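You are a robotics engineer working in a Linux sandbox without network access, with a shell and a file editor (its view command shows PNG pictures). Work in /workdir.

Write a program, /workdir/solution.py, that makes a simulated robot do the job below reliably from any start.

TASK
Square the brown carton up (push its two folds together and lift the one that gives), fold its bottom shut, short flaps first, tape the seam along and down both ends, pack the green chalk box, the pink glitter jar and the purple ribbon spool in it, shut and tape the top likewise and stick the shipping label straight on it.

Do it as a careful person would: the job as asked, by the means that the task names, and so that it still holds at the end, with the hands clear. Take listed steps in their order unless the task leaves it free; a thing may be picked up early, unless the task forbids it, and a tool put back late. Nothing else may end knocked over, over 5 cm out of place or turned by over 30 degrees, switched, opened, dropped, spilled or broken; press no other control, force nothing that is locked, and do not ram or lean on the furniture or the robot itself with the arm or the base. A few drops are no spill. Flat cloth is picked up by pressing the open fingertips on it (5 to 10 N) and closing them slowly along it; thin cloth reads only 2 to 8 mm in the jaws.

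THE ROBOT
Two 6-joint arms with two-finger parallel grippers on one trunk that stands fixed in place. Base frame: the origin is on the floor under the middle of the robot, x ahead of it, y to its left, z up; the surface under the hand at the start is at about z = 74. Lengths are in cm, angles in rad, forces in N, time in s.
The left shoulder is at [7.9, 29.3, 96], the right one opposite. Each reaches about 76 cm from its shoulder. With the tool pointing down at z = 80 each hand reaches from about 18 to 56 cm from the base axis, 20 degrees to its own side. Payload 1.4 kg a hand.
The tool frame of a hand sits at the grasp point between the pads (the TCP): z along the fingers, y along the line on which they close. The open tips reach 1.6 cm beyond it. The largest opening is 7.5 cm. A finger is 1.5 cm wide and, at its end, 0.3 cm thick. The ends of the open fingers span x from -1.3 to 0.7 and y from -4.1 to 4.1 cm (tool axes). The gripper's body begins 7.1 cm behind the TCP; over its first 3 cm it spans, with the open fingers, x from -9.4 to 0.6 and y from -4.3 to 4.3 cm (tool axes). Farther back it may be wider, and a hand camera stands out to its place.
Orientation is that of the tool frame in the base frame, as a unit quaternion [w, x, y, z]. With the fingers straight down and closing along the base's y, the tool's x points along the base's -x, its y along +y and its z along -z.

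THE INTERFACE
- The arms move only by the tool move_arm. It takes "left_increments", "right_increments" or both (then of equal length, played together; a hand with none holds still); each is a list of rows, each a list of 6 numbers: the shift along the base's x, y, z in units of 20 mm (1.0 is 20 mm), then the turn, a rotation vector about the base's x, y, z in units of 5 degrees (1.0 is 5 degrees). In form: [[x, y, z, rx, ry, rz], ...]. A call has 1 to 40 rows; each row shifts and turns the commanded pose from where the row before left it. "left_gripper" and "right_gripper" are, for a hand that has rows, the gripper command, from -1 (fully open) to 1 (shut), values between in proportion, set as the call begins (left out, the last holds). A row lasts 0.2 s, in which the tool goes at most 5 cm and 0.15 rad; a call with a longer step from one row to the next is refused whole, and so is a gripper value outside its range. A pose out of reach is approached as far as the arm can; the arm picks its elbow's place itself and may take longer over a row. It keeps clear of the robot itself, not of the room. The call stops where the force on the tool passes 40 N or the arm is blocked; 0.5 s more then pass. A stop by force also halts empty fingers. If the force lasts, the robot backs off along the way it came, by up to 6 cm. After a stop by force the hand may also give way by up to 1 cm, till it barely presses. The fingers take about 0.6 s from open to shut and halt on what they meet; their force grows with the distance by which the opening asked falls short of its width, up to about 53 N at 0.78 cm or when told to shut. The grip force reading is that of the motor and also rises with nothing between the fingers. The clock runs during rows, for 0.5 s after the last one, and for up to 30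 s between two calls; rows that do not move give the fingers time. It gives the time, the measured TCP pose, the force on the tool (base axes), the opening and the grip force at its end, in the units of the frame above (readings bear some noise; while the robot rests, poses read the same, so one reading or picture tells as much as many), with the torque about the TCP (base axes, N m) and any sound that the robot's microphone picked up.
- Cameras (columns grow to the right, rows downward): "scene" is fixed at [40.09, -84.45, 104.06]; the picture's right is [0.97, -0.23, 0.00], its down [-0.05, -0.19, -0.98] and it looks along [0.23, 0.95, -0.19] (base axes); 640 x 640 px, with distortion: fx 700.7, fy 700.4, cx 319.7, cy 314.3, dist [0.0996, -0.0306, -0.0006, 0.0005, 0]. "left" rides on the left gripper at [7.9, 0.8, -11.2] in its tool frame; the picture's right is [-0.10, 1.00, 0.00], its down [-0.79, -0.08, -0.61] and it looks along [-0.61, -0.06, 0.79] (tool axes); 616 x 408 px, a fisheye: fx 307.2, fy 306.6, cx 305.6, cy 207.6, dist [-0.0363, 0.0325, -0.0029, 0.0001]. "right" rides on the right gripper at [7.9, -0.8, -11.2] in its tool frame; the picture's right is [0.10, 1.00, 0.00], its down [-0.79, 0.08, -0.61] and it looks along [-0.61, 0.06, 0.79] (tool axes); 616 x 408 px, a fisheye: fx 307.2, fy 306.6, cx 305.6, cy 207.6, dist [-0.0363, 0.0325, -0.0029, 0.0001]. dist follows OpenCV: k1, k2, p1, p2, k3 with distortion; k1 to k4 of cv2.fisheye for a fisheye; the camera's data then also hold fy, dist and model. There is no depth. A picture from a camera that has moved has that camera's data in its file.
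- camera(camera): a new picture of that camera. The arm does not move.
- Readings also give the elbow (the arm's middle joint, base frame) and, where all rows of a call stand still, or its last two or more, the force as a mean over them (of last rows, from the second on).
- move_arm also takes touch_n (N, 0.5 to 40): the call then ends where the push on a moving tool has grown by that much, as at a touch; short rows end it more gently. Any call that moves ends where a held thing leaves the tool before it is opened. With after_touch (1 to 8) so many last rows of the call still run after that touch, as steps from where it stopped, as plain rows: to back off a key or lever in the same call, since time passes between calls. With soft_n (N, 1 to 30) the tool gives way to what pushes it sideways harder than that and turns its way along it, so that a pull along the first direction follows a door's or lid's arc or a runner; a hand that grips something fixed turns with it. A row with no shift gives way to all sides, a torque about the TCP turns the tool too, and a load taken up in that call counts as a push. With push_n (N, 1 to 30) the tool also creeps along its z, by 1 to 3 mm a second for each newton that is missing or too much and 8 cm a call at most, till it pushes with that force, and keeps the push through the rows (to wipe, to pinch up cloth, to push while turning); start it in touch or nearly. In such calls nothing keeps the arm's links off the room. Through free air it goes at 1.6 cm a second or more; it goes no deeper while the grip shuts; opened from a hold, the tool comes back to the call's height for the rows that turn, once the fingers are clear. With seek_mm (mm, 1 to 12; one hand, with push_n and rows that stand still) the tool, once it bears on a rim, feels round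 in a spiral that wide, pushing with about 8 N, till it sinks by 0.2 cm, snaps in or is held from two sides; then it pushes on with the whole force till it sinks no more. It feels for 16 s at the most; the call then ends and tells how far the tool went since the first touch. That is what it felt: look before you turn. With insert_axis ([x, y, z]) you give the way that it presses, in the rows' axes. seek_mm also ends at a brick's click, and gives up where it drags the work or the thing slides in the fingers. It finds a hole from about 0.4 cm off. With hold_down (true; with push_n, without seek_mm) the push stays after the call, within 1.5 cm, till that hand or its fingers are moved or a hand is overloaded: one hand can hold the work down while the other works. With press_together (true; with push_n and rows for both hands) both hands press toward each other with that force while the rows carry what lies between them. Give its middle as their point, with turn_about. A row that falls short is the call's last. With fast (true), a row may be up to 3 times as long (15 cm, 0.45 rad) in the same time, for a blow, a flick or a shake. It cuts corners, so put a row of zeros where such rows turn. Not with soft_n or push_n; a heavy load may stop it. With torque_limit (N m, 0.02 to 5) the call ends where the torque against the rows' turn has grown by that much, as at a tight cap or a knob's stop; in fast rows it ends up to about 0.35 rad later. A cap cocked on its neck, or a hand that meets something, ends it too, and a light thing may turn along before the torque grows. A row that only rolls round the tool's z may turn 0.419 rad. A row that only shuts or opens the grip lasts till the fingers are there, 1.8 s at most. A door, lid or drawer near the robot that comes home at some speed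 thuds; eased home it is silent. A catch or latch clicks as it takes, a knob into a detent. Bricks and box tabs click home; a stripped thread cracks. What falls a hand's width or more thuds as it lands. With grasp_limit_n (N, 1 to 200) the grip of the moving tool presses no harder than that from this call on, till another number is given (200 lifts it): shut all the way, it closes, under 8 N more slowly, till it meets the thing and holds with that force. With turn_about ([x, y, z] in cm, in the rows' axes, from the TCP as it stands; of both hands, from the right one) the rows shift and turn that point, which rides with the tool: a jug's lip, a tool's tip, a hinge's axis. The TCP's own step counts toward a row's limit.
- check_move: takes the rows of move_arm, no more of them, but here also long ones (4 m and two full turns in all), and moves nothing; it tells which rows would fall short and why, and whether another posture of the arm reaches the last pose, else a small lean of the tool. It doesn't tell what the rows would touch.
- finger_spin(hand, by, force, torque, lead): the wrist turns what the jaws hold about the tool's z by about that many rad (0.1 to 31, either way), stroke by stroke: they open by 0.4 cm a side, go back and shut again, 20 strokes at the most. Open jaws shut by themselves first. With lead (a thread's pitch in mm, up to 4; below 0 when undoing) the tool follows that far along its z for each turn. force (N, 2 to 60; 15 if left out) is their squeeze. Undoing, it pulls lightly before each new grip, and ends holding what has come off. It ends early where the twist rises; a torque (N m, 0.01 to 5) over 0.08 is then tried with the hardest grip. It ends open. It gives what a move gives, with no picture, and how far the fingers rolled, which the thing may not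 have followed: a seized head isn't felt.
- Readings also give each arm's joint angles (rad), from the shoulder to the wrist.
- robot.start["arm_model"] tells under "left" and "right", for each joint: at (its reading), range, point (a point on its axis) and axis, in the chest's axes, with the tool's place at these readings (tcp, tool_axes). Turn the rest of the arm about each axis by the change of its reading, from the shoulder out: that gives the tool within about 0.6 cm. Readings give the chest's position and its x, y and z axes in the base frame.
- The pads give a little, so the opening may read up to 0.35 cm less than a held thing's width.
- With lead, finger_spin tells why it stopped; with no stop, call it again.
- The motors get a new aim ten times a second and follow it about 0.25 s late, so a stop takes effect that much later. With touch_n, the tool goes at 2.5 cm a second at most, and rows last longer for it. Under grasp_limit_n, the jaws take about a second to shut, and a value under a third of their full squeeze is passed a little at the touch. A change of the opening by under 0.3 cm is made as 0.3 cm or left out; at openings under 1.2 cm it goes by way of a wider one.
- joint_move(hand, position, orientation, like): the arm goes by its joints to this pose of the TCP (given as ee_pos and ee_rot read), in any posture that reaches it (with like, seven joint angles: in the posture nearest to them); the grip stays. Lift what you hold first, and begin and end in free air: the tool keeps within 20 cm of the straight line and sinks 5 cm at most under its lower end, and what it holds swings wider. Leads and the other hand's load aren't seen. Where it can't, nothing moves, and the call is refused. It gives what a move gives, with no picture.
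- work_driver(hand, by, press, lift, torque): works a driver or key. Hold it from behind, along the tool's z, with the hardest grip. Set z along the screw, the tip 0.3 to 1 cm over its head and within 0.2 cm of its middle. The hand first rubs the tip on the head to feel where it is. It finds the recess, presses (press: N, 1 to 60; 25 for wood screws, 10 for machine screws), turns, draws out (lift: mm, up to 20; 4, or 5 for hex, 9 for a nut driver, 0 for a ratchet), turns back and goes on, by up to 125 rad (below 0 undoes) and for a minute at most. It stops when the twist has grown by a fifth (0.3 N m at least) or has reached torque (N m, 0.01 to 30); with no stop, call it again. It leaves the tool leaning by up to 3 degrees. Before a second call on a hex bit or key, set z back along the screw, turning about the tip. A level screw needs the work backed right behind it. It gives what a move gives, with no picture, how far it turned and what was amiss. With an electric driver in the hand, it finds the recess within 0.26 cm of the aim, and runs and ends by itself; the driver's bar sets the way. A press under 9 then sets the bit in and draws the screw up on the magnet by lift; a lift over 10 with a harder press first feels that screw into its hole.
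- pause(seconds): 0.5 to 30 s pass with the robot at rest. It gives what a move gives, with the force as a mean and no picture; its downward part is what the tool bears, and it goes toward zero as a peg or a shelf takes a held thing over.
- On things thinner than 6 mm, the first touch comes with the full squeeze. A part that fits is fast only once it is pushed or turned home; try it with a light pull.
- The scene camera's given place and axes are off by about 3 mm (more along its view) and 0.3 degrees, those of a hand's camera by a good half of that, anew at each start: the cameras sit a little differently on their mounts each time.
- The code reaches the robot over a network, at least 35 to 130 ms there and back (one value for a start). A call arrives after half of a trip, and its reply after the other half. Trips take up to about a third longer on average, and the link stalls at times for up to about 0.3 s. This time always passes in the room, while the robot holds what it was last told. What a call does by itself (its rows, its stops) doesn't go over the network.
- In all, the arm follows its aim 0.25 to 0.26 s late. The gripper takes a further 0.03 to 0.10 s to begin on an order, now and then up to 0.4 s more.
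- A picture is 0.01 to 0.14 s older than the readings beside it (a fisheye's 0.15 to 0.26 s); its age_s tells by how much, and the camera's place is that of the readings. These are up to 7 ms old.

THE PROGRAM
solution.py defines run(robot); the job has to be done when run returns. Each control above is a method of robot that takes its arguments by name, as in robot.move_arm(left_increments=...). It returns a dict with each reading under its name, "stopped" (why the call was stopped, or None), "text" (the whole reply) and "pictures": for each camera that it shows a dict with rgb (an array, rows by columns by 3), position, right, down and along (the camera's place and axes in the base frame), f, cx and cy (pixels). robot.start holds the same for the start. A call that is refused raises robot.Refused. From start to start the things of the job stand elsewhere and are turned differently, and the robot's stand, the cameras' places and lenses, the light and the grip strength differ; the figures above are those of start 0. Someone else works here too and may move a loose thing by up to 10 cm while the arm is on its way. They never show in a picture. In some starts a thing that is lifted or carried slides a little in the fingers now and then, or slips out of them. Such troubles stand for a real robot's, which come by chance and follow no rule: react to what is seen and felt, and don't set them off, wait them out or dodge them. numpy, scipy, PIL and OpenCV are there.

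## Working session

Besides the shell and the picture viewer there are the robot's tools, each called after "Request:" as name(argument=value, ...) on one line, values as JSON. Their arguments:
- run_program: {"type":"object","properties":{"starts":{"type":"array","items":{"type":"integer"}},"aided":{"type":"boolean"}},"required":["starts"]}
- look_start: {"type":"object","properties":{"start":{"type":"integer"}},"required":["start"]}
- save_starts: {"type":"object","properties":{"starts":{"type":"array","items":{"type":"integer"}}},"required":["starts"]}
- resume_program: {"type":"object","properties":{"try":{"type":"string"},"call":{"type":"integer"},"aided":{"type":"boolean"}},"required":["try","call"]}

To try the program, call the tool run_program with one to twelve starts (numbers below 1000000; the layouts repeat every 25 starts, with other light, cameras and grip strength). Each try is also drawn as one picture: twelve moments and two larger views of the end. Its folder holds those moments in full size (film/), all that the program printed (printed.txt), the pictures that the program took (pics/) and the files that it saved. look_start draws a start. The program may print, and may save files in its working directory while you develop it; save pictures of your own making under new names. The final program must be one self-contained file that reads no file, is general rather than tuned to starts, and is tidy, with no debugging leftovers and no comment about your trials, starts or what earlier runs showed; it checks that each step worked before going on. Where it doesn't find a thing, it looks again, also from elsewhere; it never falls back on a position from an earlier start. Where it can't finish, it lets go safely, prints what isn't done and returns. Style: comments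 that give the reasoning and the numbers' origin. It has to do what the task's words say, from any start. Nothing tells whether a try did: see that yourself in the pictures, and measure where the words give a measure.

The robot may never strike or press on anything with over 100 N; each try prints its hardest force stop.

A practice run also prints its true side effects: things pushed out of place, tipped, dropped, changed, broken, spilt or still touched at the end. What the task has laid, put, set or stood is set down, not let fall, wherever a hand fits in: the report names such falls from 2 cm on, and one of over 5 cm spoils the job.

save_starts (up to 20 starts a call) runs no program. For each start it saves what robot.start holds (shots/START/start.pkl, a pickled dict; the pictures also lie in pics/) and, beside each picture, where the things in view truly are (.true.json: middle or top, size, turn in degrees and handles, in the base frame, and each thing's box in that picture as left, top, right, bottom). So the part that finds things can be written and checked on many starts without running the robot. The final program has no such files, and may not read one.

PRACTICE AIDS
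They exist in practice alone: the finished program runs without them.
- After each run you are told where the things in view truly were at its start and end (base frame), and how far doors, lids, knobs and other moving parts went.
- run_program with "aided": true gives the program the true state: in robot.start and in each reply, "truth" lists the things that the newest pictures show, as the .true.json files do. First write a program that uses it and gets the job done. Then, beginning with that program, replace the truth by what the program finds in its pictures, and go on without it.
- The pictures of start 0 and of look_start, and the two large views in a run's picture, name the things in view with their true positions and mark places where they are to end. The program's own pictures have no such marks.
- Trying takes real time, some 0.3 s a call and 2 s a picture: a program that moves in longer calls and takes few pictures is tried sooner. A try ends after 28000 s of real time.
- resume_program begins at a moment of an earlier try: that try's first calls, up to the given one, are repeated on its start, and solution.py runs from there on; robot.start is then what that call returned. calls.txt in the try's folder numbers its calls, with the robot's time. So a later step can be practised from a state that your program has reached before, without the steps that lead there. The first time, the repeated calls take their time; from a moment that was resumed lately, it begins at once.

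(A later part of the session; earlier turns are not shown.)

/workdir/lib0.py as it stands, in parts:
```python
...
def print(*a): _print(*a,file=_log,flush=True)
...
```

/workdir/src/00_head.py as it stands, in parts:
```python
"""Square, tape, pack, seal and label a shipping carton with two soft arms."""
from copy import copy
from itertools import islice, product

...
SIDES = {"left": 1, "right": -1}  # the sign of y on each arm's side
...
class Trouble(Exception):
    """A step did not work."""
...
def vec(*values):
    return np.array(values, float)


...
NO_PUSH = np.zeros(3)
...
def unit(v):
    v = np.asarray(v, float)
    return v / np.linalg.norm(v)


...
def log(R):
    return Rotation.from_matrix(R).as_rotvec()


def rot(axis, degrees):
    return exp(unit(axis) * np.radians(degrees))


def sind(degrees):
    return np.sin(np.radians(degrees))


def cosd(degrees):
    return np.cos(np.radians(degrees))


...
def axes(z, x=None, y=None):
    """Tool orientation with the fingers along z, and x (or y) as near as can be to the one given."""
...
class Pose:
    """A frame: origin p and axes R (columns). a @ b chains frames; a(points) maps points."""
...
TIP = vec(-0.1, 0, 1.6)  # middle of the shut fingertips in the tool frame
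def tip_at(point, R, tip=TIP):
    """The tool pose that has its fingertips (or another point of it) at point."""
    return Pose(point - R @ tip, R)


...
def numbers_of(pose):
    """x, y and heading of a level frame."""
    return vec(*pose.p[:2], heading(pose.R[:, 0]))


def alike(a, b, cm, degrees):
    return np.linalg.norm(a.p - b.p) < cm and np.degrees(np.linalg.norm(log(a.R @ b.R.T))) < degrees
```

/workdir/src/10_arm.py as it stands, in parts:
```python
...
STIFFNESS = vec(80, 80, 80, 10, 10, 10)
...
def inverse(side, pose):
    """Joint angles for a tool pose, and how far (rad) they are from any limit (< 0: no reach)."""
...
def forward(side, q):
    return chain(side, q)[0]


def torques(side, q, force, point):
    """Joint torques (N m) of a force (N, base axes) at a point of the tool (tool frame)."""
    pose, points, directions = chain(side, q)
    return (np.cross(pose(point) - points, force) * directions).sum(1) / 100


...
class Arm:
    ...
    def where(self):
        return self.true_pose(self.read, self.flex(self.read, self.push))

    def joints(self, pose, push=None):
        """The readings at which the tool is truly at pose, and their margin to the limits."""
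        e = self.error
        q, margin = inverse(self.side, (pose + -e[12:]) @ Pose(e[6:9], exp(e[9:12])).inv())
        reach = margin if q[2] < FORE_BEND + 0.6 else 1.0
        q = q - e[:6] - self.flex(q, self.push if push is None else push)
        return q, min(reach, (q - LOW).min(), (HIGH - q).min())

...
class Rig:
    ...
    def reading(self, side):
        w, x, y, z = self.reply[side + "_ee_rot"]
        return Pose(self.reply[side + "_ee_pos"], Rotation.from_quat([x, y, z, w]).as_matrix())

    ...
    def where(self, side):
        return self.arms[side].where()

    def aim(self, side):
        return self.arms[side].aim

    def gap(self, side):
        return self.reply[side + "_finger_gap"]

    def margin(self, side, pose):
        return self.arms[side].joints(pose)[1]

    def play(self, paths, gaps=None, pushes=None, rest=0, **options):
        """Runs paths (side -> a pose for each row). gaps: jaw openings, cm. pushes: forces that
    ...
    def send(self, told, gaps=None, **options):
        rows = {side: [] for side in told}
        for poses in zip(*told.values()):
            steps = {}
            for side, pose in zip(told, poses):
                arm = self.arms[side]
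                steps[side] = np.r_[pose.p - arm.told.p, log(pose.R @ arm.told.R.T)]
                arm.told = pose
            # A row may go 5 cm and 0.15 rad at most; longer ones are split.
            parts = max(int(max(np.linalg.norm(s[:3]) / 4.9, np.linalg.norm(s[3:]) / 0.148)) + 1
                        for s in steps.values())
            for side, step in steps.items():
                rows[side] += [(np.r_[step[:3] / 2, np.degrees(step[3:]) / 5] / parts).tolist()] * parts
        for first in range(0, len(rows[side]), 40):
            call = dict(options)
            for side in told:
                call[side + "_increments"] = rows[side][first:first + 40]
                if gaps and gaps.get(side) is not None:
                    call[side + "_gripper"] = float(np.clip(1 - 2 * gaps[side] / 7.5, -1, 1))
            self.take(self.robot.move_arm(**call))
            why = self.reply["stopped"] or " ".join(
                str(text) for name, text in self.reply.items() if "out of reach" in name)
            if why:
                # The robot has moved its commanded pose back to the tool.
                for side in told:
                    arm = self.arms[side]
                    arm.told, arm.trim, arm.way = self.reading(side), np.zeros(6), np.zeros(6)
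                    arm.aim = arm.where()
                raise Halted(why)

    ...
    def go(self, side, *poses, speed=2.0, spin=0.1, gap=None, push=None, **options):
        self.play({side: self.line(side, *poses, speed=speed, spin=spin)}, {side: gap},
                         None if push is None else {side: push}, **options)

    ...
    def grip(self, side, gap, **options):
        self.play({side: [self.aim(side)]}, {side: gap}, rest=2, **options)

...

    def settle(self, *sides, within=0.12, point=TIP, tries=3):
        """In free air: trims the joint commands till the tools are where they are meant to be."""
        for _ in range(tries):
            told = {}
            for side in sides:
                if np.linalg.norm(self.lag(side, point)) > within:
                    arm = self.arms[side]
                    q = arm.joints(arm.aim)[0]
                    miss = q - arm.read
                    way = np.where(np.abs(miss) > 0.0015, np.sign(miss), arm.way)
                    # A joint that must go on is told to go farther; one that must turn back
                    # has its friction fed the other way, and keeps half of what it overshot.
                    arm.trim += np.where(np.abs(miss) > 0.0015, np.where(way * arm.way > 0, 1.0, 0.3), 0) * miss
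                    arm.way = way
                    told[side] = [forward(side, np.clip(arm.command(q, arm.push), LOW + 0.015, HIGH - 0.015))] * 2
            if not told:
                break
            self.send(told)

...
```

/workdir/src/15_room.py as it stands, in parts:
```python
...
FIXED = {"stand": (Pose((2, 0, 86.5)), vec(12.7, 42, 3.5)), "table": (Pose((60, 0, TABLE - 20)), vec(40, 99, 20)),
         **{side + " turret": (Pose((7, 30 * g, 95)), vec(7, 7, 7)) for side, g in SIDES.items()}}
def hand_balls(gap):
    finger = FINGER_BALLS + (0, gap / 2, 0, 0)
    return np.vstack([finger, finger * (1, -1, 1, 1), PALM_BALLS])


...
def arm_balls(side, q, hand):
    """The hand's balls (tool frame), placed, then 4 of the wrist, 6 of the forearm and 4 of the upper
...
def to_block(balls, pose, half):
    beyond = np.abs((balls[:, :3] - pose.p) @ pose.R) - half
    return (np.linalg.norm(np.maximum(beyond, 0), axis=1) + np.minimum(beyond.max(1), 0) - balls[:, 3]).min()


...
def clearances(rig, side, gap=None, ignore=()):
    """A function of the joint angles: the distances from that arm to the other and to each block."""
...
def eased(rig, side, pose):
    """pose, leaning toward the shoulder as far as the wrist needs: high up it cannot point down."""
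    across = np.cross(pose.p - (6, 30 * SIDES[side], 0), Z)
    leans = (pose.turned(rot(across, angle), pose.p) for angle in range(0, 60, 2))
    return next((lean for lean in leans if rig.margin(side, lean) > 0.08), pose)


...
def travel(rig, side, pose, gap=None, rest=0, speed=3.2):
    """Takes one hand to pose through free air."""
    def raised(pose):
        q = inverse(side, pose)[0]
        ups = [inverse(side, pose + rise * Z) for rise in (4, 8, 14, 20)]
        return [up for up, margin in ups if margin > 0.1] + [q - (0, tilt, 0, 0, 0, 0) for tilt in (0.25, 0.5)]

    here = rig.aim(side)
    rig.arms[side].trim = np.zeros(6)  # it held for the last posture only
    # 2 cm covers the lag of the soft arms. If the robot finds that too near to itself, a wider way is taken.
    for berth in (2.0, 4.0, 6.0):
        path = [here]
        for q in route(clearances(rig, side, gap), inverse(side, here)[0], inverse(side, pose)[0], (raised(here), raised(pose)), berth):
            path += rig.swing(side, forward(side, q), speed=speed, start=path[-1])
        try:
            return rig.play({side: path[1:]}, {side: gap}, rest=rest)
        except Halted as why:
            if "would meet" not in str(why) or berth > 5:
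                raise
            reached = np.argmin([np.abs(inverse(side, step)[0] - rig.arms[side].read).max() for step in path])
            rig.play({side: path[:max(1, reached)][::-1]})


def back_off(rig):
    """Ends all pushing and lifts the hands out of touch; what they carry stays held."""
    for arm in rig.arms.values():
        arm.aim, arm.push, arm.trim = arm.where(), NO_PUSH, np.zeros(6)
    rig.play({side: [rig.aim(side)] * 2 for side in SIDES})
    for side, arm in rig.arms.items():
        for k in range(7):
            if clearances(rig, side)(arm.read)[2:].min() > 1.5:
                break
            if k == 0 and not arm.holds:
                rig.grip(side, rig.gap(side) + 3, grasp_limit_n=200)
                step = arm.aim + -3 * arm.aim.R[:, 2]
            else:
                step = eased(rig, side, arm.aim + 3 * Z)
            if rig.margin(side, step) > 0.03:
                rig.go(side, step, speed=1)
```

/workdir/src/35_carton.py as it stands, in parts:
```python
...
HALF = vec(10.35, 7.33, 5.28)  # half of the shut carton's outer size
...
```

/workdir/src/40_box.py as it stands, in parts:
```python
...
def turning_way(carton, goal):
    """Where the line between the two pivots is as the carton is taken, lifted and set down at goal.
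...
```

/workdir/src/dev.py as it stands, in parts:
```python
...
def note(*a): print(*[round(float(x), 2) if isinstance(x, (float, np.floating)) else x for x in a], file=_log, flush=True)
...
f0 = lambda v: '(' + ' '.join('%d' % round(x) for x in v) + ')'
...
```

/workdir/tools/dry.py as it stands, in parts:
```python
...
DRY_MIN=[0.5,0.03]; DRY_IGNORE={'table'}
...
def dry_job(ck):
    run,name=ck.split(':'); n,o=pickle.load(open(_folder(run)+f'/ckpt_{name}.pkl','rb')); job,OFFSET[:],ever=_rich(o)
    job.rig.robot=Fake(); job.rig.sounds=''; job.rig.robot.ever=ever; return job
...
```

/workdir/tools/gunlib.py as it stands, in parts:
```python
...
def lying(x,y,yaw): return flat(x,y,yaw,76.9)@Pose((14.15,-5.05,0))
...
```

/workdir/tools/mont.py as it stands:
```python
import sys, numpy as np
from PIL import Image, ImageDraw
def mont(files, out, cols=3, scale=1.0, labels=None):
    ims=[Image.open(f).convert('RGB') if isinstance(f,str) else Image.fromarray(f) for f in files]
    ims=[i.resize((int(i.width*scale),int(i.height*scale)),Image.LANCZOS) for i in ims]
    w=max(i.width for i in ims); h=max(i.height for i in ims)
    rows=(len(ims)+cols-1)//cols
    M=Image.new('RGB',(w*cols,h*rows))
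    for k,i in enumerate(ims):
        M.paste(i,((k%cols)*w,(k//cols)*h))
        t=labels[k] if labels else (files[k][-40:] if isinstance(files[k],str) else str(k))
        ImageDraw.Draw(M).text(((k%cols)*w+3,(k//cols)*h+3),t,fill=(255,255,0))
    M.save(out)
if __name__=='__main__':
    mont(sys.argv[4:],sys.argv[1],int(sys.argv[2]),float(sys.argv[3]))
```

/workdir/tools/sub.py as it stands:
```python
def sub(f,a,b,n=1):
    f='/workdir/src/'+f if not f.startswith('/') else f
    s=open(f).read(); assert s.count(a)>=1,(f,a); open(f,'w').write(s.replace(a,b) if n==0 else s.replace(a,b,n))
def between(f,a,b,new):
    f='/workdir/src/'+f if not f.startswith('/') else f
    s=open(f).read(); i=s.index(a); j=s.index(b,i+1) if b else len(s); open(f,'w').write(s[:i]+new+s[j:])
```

```bash
cd /workdir; cat > /tmp/t4.py <<'EOF'
exec(open('/workdir/tools/dry.py').read())
def pg(splay,pitch,roll,tip,out):
    inward=-X
    fingers = inward * cosd(splay) - (Y * cosd(pitch) + Z * sind(pitch)) * sind(splay)
    return tip_at(-(HALF[0] + out) * inward, axes(fingers, x=inward) @ rot(Z, roll), vec(*tip))
for k in (100,104,106,107,110):
    job=dry_job(f'088_start{k}:6'); rig=job.rig; c=job.carton
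    W=turning_way(c,job.works[0]@Pose(-3*Y))
    out=[]
    for spec in ((29,120,148,(-1.3,-2.3,1.6)),(29,90,212,(-1.3,2.3,1.6))):
      for w,o in ((W[0],3),(W[0],0),(W[1],0),(W[3],3)):
        t=w@pg(*spec,o); q,m=rig.arms['left'].joints(t); b=arm_balls('left',q,hand_balls(4))[:-4]
        d=[to_block(x[None],*FIXED['stand']) for x in b]; i=int(np.argmin(d)); out.append('%.1f@%d(%s)m%.1f'%(d[i],i-len(hand_balls(4)),f0(b[i][:3]),m))
    print(k,numbers_of(c.place),' '.join(out[:4]),'\n      ',' '.join(out[4:]))
EOF
python3 /tmp/t4.py
```

```text
100 [ 47.1 -12.5 139. ] 1.3@-1((18 0 86))m0.5 3.5@-1((20 -2 86))m0.5 3.9@-1((20 -2 92))m0.7 7.2@-1((24 6 86))m0.6 
       3.6@1((19 0 96))m0.7 4.9@2((20 1 98))m0.8 8.8@-1((25 3 90))m0.9 5.9@3((21 11 99))m0.6
104 [ 43.8 -14.8 128.6] 1.3@-1((18 2 86))m0.6 3.1@-1((20 0 86))m0.6 3.8@-1((20 0 93))m0.7 7.7@-1((24 5 86))m0.6 
       3.5@1((19 2 96))m0.6 4.6@2((19 2 98))m0.7 8.1@-17((24 -6 94))m0.8 6.3@3((21 10 99))m0.6
106 [ 47.8 -11.  139. ] 3.1@-1((20 2 86))m0.5 5.4@-1((22 0 86))m0.6 5.7@-1((22 0 92))m0.7 8.1@-1((25 7 86))m0.6 
       4.3@2((19 4 97))m0.6 5.4@3((20 5 99))m0.8 9.5@-1((26 6 90))m0.8 6.2@3((22 12 99))m0.6
107 [ 44.8 -14.6 132.9] 2.0@-1((19 1 86))m0.5 4.1@-1((21 -2 86))m0.6 4.5@-1((21 -2 92))m0.7 8.5@-1((25 4 86))m0.6 
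       3.9@1((20 0 96))m0.7 5.0@3((19 4 99))m0.8 9.2@-1((26 3 90))m0.9 6.6@3((22 9 99))m0.7
110 [ 49.5 -12.6 142.7] 4.4@-1((21 -2 86))m0.5 6.7@-1((23 -4 86))m0.6 7.0@-1((23 -4 92))m0.8 8.6@-1((25 6 85))m0.6 
       5.4@2((20 1 98))m0.8 6.6@3((21 2 100))m0.9 10.8@-1((28 2 91))m1.0 6.7@3((22 10 100))m0.6
```

```bash
cd /workdir; for r in 086 087; do grep -n "splay, pitch, roll, tip" runs/${r}_start16/solution.py | cut -c1-200;  grep -E " z [0-9]" runs/${r}_start16/log.txt | cut -c1-170; done; grep -E " z [0-9]+\.. box" runs/088_start104/log.txt | cut -c1-170
```

```text
1490:    splay, pitch, roll, tip = {"left": (40, 90, 225, (-1.3, 2.3, 1.6)), "right": (72, 30, 30, (0.7, -2.3, 1.6))}[side]
  #307 z 85.6 box 0.4 -4.6 0.5 yaw 1 tilt 180 l in box 10.0 -4.2 0.8 lag 0.4 -0.3 -0.3 r in box -10.6 -4.5 0.8 lag -0.2 -0.3 -0.3
  #308 z 85.6 box 0.4 -4.6 0.5 yaw 1 tilt 180 l in box 10.1 -4.0 0.8 lag 0.5 -0.5 -0.3 r in box -10.6 -4.6 0.8 lag -0.2 -0.2 -0.3
  #309 z 91.8 box -0.0 -1.7 -4.9 yaw -4 tilt 93 l in box 10.1 -4.7 1.4 lag 0.5 -0.7 -1.3 r in box -10.6 -4.3 0.4 lag -0.0 -0.4 0.3
  #310 z 91.8 box 0.1 -1.6 -4.8 yaw -4 tilt 92 l in box 10.2 -4.5 1.6 lag 0.7 -0.5 -1.2 r in box -10.5 -4.3 0.3 lag 0.0 -0.5 0.4
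  #311 z 85.5 box -0.2 -1.6 -4.2 yaw -4 tilt 90 l in box 10.3 -4.5 1.8 lag 0.1 -0.5 0.3 r in box -10.5 -4.3 0.3 lag -0.6 -0.4 0.2
  #312 z 85.5 box -0.0 -1.5 -4.2 yaw -4 tilt 90 l in box 10.3 -3.9 1.8 lag 0.3 -0.5 -0.3 r in box -10.5 -4.2 0.5 lag -0.4 -0.3 0.0
  #322 z 81.6 box 0.5 -4.1 -0.3 yaw 0 tilt 90 l in box 9.9 -0.0 3.9 lag 0.3 -0.2 -0.3 r in box -10.7 -0.0 4.0 lag -0.2 -0.2 -0.2
  #323 z 81.6 box 0.5 -4.1 -0.3 yaw 0 tilt 90 l in box 10.0 0.0 3.8 lag 0.5 -0.3 -0.3 r in box -10.7 0.0 4.0 lag -0.2 -0.1 -0.3
  #324 z 83.0 box 0.7 -4.2 -1.0 yaw -0 tilt 86 l in box 10.0 0.0 3.8 lag 0.7 -0.4 -1.1 r in box -10.7 0.0 4.0 lag 0.1 -0.2 -0.3
  #325 z 84.4 box 0.5 -4.3 -1.4 yaw 0 tilt 75 l in box 10.0 0.1 3.9 lag 0.4 -0.5 -0.9 r in box -10.8 0.0 3.9 lag -0.2 -0.5 0.2
  #326 z 85.8 box 0.6 -4.2 -1.8 yaw -0 tilt 72 l in box 10.0 0.2 3.9 lag 0.6 -0.4 -1.0 r in box -10.7 -0.0 3.9 lag -0.0 -0.4 -0.3
  #327 z 87.2 box 0.6 -4.2 -1.9 yaw -0 tilt 72 l in box 10.0 0.2 3.9 lag 0.6 -0.4 -1.1 r in box -10.7 0.0 3.9 lag -0.0 -0.4 -0.3
  #331 z 87.2 box 0.5 -3.7 -2.7 yaw -1 tilt 56 l in box 10.0 0.2 3.9 lag 0.6 -0.4 -1.0 r in box -10.7 -0.1 3.8 lag -0.1 -0.4 -0.2
  #332 z 87.2 box 0.6 -3.9 -1.8 yaw 1 tilt 70 l in box 10.0 0.2 3.8 lag 0.6 -0.2 -0.9 r in box -10.7 -0.0 3.9 lag -0.0 -0.4 -0.2
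  #333 z 87.2 box 0.6 -4.0 -1.7 yaw 1 tilt 70 l in box 10.0 0.2 3.8 lag 0.6 -0.2 -0.9 r in box -10.7 0.1 3.9 lag -0.0 -0.3 0.0
  #334 z 87.2 box 0.4 1.3 -4.6 yaw -4 tilt -21 l in box 10.0 0.8 4.5 lag 0.6 -0.2 -0.8 r in box -10.6 -0.8 4.2 lag 0.0 -0.3 -0.4
  #335 z 87.2 box 0.4 -0.5 -4.8 yaw -4 tilt 3 l in box 10.0 0.6 4.5 lag 0.5 -0.3 -0.8 r in box -10.5 -0.6 4.0 lag 0.1 -0.2 -0.4
  #336 z 87.2 box 0.4 -0.4 -4.9 yaw -4 tilt 2 l in box 10.0 0.6 4.6 lag 0.5 -0.3 -0.8 r in box -10.5 -0.6 4.0 lag 0.1 -0.1 -0.4
  #337 z 87.2 box -0.4 -0.3 -6.3 yaw -4 tilt -1 l in box 9.7 0.8 7.5 lag 0.5 -0.3 -0.7 r in box -10.5 -0.6 4.0 lag 0.0 -0.1 -0.4
  #338 z 87.2 box -0.5 -0.3 -6.3 yaw -5 tilt -1 l in box 9.7 0.9 7.5 lag 0.4 -0.3 -0.7 r in box -10.4 -0.6 4.0 lag 0.1 -0.1 -0.4
1493:    splay, pitch, roll, tip = {"left": (29, 90, 212, (-1.3, 2.3, 1.6)), "right": (72, 30, 30, (0.7, -2.3, 1.6))}[side]
  #307 z 85.6 box 0.3 -4.7 0.5 yaw 1 tilt -180 l in box 10.1 -4.2 0.9 lag 0.3 -0.3 -0.4 r in box -10.6 -4.5 0.8 lag -0.2 -0.3 -0.3
  #308 z 85.6 box 0.3 -4.6 0.7 yaw 1 tilt 180 l in box 10.2 -4.0 1.0 lag 0.4 -0.5 -0.5 r in box -10.6 -4.6 0.9 lag -0.3 -0.2 -0.1
  #309 z 91.8 box -0.2 -1.7 -5.1 yaw 0 tilt 101 l in box 10.1 -5.3 -0.1 lag 0.4 -0.7 -1.1 r in box -10.6 -4.2 0.4 lag -0.2 -0.5 0.1
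  #310 z 91.8 box -0.2 -1.3 -4.8 yaw -0 tilt 97 l in box 10.3 -5.2 0.1 lag 0.6 -0.6 -1.0 r in box -10.5 -4.1 0.3 lag -0.1 -0.4 0.5
  #311 z 85.5 box 0.0 -0.9 -3.9 yaw 0 tilt 90 l in box 10.2 -3.7 0.5 lag 0.3 -0.4 -0.5 r in box -10.5 -4.3 0.3 lag -0.3 -0.6 0.6
  #312 z 85.5 box 0.2 -0.9 -4.2 yaw -0 tilt 90 l in box 10.2 -3.6 0.7 lag 0.4 -0.3 -0.6 r in box -10.5 -4.2 0.4 lag -0.3 -0.4 0.0
  #322 z 81.3 box 0.4 -3.5 0.0 yaw -0 tilt 90 l in box 9.9 0.4 3.4 lag 0.3 -0.2 -0.4 r in box -10.7 0.4 3.3 lag -0.2 -0.2 -0.3
  #323 z 81.3 box 0.4 -3.5 0.1 yaw -0 tilt 90 l in box 10.0 0.5 3.2 lag 0.4 -0.4 -0.4 r in box -10.7 0.4 3.3 lag -0.2 -0.2 -0.2
  #324 z 86.6 box 0.1 0.1 -4.2 yaw -3 tilt -16 l in box 10.0 1.0 4.6 lag 0.6 -0.6 -1.1 r in box -10.6 -0.3 3.1 lag 0.0 -0.5 0.3
  #325 z 86.6 box -0.1 0.2 -4.3 yaw -3 tilt -15 l in box 9.9 1.2 4.8 lag 0.4 -0.4 -0.9 r in box -10.7 -0.3 3.1 lag -0.3 -0.4 0.2
  #326 z 82.4 box 0.2 -1.0 -2.9 yaw -3 tilt 0 l in box 10.0 1.1 2.9 lag 0.3 -0.5 -0.2 r in box -10.7 -0.1 3.1 lag -0.3 -0.6 0.5
  #327 z 82.4 box 0.4 -1.0 -3.2 yaw -4 tilt -0 l in box 9.9 1.1 2.6 lag 0.3 -0.5 -0.5 r in box -10.7 -0.1 3.2 lag -0.2 -0.4 -0.0
  #292 z 85.6 box -0.1 -4.9 0.5 yaw 2 tilt -180 l in box 10.2 -4.7 0.7 lag -0.1 0.1 -0.2 r in box -10.1 -5.2 0.6 lag -0.3 0.1 -0.1
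  #293 z 85.6 box -0.1 -4.8 0.6 yaw 2 tilt 180 l in box 10.2 -4.6 0.7 lag -0.1 0.1 -0.1 r in box -10.1 -5.2 0.7 lag -0.3 0.1 -0.1
  #294 z 91.8 box -0.6 -0.1 -6.0 yaw 3 tilt 90 l in box 10.2 -6.4 -0.4 lag -0.0 0.1 -0.4 r in box -10.2 -5.3 0.4 lag -0.3 -0.1 0.0
  #295 z 91.8 box -0.6 0.1 -5.4 yaw 3 tilt 92 l in box 10.4 -6.1 -0.3 lag 0.0 0.6 0.2 r in box -10.0 -5.1 0.4 lag -0.3 0.1 0.2
  #296 z 85.5 box -0.4 -0.1 -4.2 yaw 2 tilt 90 l in box 10.3 -4.6 -0.0 lag -0.1 0.3 0.4 r in box -10.0 -5.1 0.4 lag -0.3 -0.1 1.0
  #297 z 85.5 box -0.3 -0.1 -4.2 yaw 3 tilt 90 l in box 10.4 -4.2 -0.1 lag 0.1 0.2 0.0 r in box -9.9 -4.3 0.5 lag -0.2 -0.1 0.2
  #307 z 81.3 box -0.1 -3.6 0.0 yaw 0 tilt 90 l in box 10.2 -0.0 3.6 lag 0.0 -0.0 0.0 r in box -10.1 0.3 3.8 lag -0.2 0.2 -0.3
  #308 z 81.3 box -0.1 -3.6 0.1 yaw 0 tilt 90 l in box 10.1 0.1 3.3 lag -0.0 -0.2 -0.0 r in box -10.2 0.3 3.9 lag -0.2 0.3 -0.2
  #309 z 86.6 box -0.4 1.5 -4.3 yaw -0 tilt -21 l in box 10.1 0.2 5.0 lag -0.1 -0.2 -0.4 r in box -10.1 -0.3 3.9 lag -0.2 -0.1 -0.1
  #310 z 86.6 box -0.3 1.7 -4.3 yaw 1 tilt -20 l in box 10.1 0.2 4.9 lag -0.0 0.4 -0.1 r in box -10.2 -0.3 4.0 lag -0.2 0.0 -0.2
  #311 z 82.4 box -0.4 0.2 -3.2 yaw 2 tilt 0 l in box 10.1 0.2 4.0 lag -0.3 0.7 0.9 r in box -10.2 -0.1 3.9 lag -0.5 -0.2 0.7
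  #312 z 82.4 box -0.2 0.2 -3.2 yaw 1 tilt 0 l in box 10.2 0.0 3.4 lag 0.0 0.5 0.3 r in box -10.1 -0.1 3.4 lag -0.2 -0.2 0.2
```

```bash
cd /workdir; cat > /tmp/t5.py <<'EOF'
sys_argv=[]
import sys; sys.argv=sys.argv[:1]
exec(open('/workdir/tools/dryrun.py').read())
_pg=pivot_grip
DRY_MIN[:]=[1.8,0.25]
for spec in ((29,120,148,(-1.3,-2.3,1.6)),(29,90,212,(-1.3,2.3,1.6)),(29,105,148,(-1.3,-2.3,1.6)),(29,90,148,(-1.3,-2.3,1.6))):
    def pivot_grip(side,out=0.0):
        if side=='right': return _pg(side,out)
        splay,pitch,roll,tip=spec; inward=-X
        fingers = inward * cosd(splay) - (Y * cosd(pitch) + Z * sind(pitch)) * sind(splay)
        return tip_at(-(HALF[0] + out) * inward, axes(fingers, x=inward) @ rot(Z, roll), vec(*tip))
    print('=====',spec)
    for k in (100,104):
        job=dry_job(f'088_start{k}:6'); rig=job.rig; c=job.carton
        W=turning_way(c,job.works[0]@Pose(-3*Y)); c2=copy(c); c2.lying=True; c2.sealed=True; c2.place=job.works[0]@Pose(-3*Y); W2=turning_way(c2,job.works[0])
        out=[]
        for w,o in ((W[0],3),(W[0],0),(W[1],0),(W[3],3),(W2[0],3),(W2[1],0),(W2[3],3)):
            t=w@pivot_grip('left',o); q,m=rig.arms['left'].joints(t); b=arm_balls('left',q,hand_balls(4))[:-4]
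            e=(-torques('left',q,-6*w.R[:,0],TIP)/STIFFNESS)[3]
            out.append('[s%.1f t%.1f m%.2f e%.2f]'%(to_block(b,*FIXED['stand']),to_block(b,*FIXED['table']),m,e))
        print(k,' '.join(out))
EOF
python3 /tmp/t5.py
```

```text
===== (29, 120, 148, (-1.3, -2.3, 1.6))
100 [s1.3 t8.2 m0.46 e0.07] [s3.5 t8.3 m0.54 e0.07] [s3.9 t14.5 m0.68 e0.07] [s7.2 t8.0 m0.56 e0.07] [s5.3 t3.9 m0.34 e0.07] [s7.3 t9.2 m0.63 e0.07] [s5.5 t4.9 m0.39 e0.07]
104 [s1.3 t7.8 m0.55 e0.07] [s3.1 t7.9 m0.62 e0.07] [s3.8 t14.1 m0.72 e0.07] [s7.7 t7.7 m0.61 e0.07] [s5.7 t3.5 m0.39 e0.07] [s7.8 t8.9 m0.68 e0.07] [s5.9 t4.6 m0.44 e0.07]
===== (29, 90, 212, (-1.3, 2.3, 1.6))
100 [s3.6 t8.1 m0.67 e0.08] [s4.9 t8.1 m0.79 e0.08] [s8.8 t14.3 m0.86 e0.08] [s5.9 t8.1 m0.58 e0.09] [s1.6 t3.9 m0.56 e0.08] [s7.0 t9.1 m0.74 e0.08] [s2.6 t4.9 m0.59 e0.08]
104 [s3.5 t7.6 m0.59 e0.09] [s4.6 t7.7 m0.72 e0.09] [s8.1 t13.9 m0.79 e0.09] [s6.3 t7.6 m0.62 e0.09] [s2.0 t3.3 m0.61 e0.09] [s7.4 t8.6 m0.78 e0.09] [s2.9 t4.3 m0.63 e0.09]
===== (29, 105, 148, (-1.3, -2.3, 1.6))
100 [s1.5 t8.6 m0.54 e0.08] [s3.8 t8.7 m0.66 e0.08] [s3.9 t14.9 m0.72 e0.08] [s7.5 t8.5 m0.58 e0.08] [s5.1 t4.3 m0.45 e0.08] [s7.6 t9.6 m0.70 e0.08] [s5.7 t5.4 m0.50 e0.08]
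104 [s1.3 t8.2 m0.56 e0.08] [s3.1 t8.3 m0.68 e0.08] [s3.4 t14.5 m0.74 e0.08] [s7.7 t8.1 m0.62 e0.08] [s5.8 t3.9 m0.50 e0.08] [s7.8 t9.3 m0.74 e0.08] [s6.0 t4.9 m0.55 e0.08]
===== (29, 90, 148, (-1.3, -2.3, 1.6))
100 [s1.9 t8.0 m0.57 e0.08] [s4.1 t8.0 m0.69 e0.08] [s4.1 t14.2 m0.76 e0.08] [s7.9 t7.8 m0.57 e0.09] [s4.5 t3.6 m0.52 e0.09] [s8.0 t8.9 m0.71 e0.09] [s5.2 t4.6 m0.56 e0.09]
104 [s1.5 t8.4 m0.56 e0.09] [s3.4 t8.3 m0.69 e0.09] [s3.4 t14.6 m0.76 e0.09] [s7.9 t8.2 m0.61 e0.09] [s5.1 t4.0 m0.57 e0.09] [s8.0 t9.3 m0.74 e0.09] [s5.8 t5.0 m0.59 e0.09]
```

```bash
cd /workdir; grep -E "moves|hover (glit|ribb|chalk)|sees (glit|ribb|chalk|feed)" runs/088_start106/log.txt | cut -c1-120 | head -30; ls runs/088_start106/pics/*.png | xargs -n1 basename | tail -75 | head -24 | tr '\n' ' '
```

```text
  sees feeder [ 48.2  21.  -16.3] 0.77 20
  sees chalk box [31.3  0.5 94.9] 0.72 20
  sees ribbon spool [38.5 14.2  0. ] 0.76 20
  sees glitter jar [44.5  2.3  0. ] 0.6 20
  hover chalk box [-0.1 -0.3 -0.2] 0.8
  moves chalk box left [31.6  0.4 94.7] [32. 30. 60.] 3
  hover glitter jar [0.4 0.  0. ] 0.58
  moves glitter jar left [44.9  2.3  0. ] [  38.   24. -100.] 3
  hover chalk box [ 0.   0.2 -0.7] 0.93
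  moves chalk box left [31.8 30.1 59.3] [32. 32. 60.] 3
  hover chalk box [-0.2 -0.   0.1] 0.74
  hover glitter jar [-0.3  3.9  0. ] 0.24
  sees glitter jar [53.7 38.4  0. ] 0.32 2
  sees glitter jar [53.2 29.5  0. ] 0.31 3
  sees glitter jar None 0.0 4
  sees glitter jar None 0.0 10
  hover glitter jar [-0.2  3.8  0. ] 0.24
  sees glitter jar [53.8 38.4  0. ] 0.33 2
  sees glitter jar [53.2 29.5  0. ] 0.31 3
  sees glitter jar None 0.0 4
  sees glitter jar None 0.0 10
  hover glitter jar [-0.3  3.8  0. ] 0.24
  sees glitter jar [53.9 38.4  0. ] 0.33 2
  sees glitter jar [53.1 29.5  0. ] 0.33 3
  sees glitter jar [53.4  9.9  0. ] 0.28 4
  sees glitter jar None 0.0 10
  hover glitter jar [-0.2  3.5  0. ] 0.23
  sees glitter jar [53.7 38.4  0. ] 0.33 2
  sees glitter jar [53.1 29.5  0. ] 0.31 3
  sees glitter jar [53.4  9.9  0. ] 0.28 4
387_left.png 404_left.png 413_scene.png 422_left.png 424_right.png 425_scene.png 428_left.png 430_left.png 432_left.png 434_left.png 436_left.png 438_left.png 440_left.png 442_left.png 444_left.png 446_left.png 449_right.png 451_right.png 454_right.png 456_right.png 458_right.png 462_left.png 464_right.png 465_scene.png 
```

```bash
cd /workdir; P=runs/088_start106/pics; rm -f view/a.png; python3 tools/mont.py view/a.png 3 0.68 $P/404_left.png $P/422_left.png $P/428_left.png $P/430_left.png $P/432_left.png $P/434_left.png >/dev/null; grep -n "jar" runs/088_start106/log.txt | sed -n 3,6p | cut -c1-150
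```

```text
22:#64 glitter jar l tip 45.0 2.4 75.8 lag -0.1 -0.0 -0.1 (0 0 0) F (-1 2 2) g 4.48
23:    glitter jar in box 23.1 1.2 12.9 tilt 0 in hand -0.4 -0.5 1.5
24:  moves glitter jar left [44.9  2.3  0. ] [  38.   24. -100.] 3
182:  hover glitter jar [-0.3  3.9  0. ] 0.24
```

View /workdir/view/a.png

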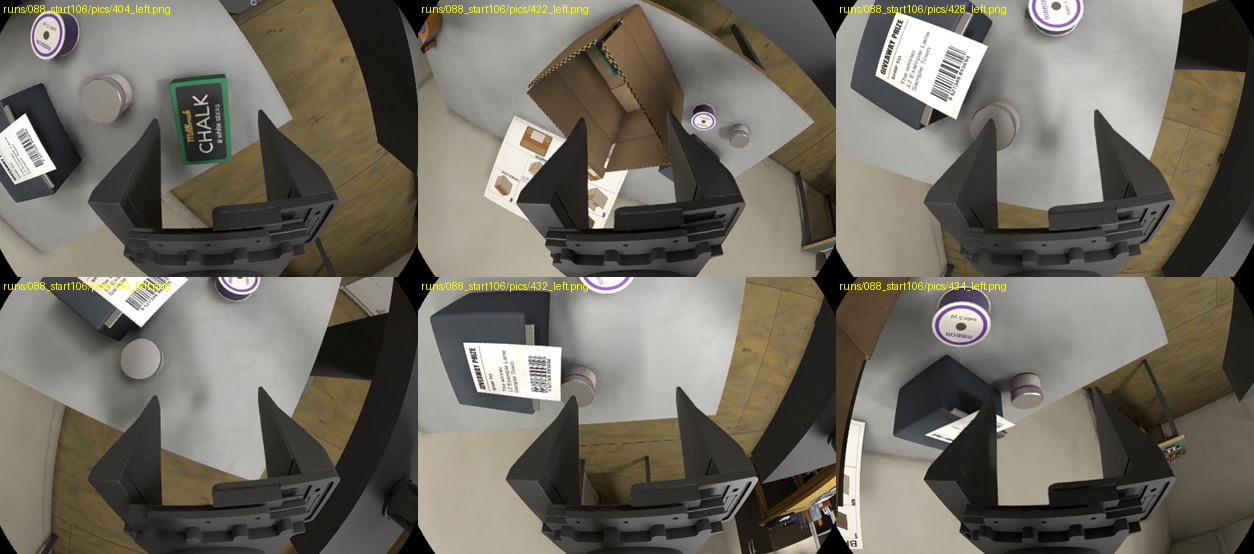

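```bash
cd /workdir
cat > /tmp/e1.py <<'EOF'
exec(open('/workdir/tools/sub.py').read())
sub('10_arm.py','''                # The robot has moved its commanded pose back to the tool.
                for side in told:
''','''                # The robot has moved its commanded pose back to the tool; after a stop, in both arms.
                for side in SIDES if self.reply["stopped"] else told:
''')
sub('10_arm.py','''    def settle(self, *sides''','''    def catch_up(self, side):
        """In free air, a lag beyond what friction explains (0.5 cm, 2.5 degrees) means that the robot's
        commanded pose is not the one on record: it cuts it short unsaid at the end of its reach."""
        arm = self.arms[side]
        meant, got = forward(side, arm.joints(arm.aim)[0]), self.reading(side)
        if not alike(meant, got, 0.5, 2.5):
            note("  catch up", self.robot.n, side, got.p - meant.p, np.degrees(log(got.R @ meant.R.T)))  # DEV
            arm.told = Pose(arm.told.p + got.p - meant.p, got.R @ meant.R.T @ arm.told.R)
            self.play({side: [arm.aim] * 3})

    def settle(self, *sides''')
between('15_room.py','''        try:
            return rig.play({side: path[1:]}''',None,'''        try:
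            rig.play({side: path[1:]}, {side: gap}, rest=rest)
            return rig.catch_up(side)
        except Halted as why:
            if "would meet" not in str(why):
                raise
            reached = np.argmin([np.abs(inverse(side, step)[0] - rig.arms[side].read).max() for step in path])
            rig.play({side: path[:max(1, reached)][::-1]})
    raise Trouble("an arm would meet the robot")


def back_off(rig):
    """Ends all pushing and takes the hands out of touch; what they carry stays held."""
    def try_step(side, pose):
        with suppress(Halted):
            if rig.margin(side, pose) > 0.03:
                rig.go(side, pose, speed=1)

    for arm in rig.arms.values():
        arm.aim, arm.push, arm.trim = arm.where(), NO_PUSH, np.zeros(6)
    with suppress(Halted):
        rig.play({side: [rig.aim(side)] * 2 for side in SIDES})
    for side, arm in rig.arms.items():
        if not arm.holds and clearances(rig, side)(arm.read)[2:].min() < 1.5:
            with suppress(Halted):
                rig.grip(side, rig.gap(side) + 3, grasp_limit_n=200)
            try_step(side, arm.aim + -3 * arm.aim.R[:, 2])
    for _, side in product(range(7), SIDES):
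        if clearances(rig, side)(rig.arms[side].read)[1:].min() < 1.5:
            # Straight up, unless another way leads farther off the robot itself.
            from_robot = clearances(rig, side, ignore=("table", *rig.room))
            steps = [(eased(rig, side, rig.aim(side) + 3 * unit(way)), unit(way)[2]) for way in product((-1, 0, 1), (-1, 0, 1), (0, 1)) if any(way)]
            try_step(side, max(steps, key=lambda step: min(3, from_robot(inverse(side, step[0])[0])[1:].min()) + step[1])[0])
''')
sub('00_head.py','from copy import copy\n','from contextlib import suppress\nfrom copy import copy\n')
EOF
cat tools/sub.py
```

```text
def sub(f,a,b,n=1):
    f='/workdir/src/'+f if not f.startswith('/') else f
    s=open(f).read(); assert s.count(a)>=1,(f,a); open(f,'w').write(s.replace(a,b) if n==0 else s.replace(a,b,n))
def between(f,a,b,new):
    f='/workdir/src/'+f if not f.startswith('/') else f
    s=open(f).read(); i=s.index(a); j=s.index(b,i+1) if b else len(s); open(f,'w').write(s[:i]+new+s[j:])
```

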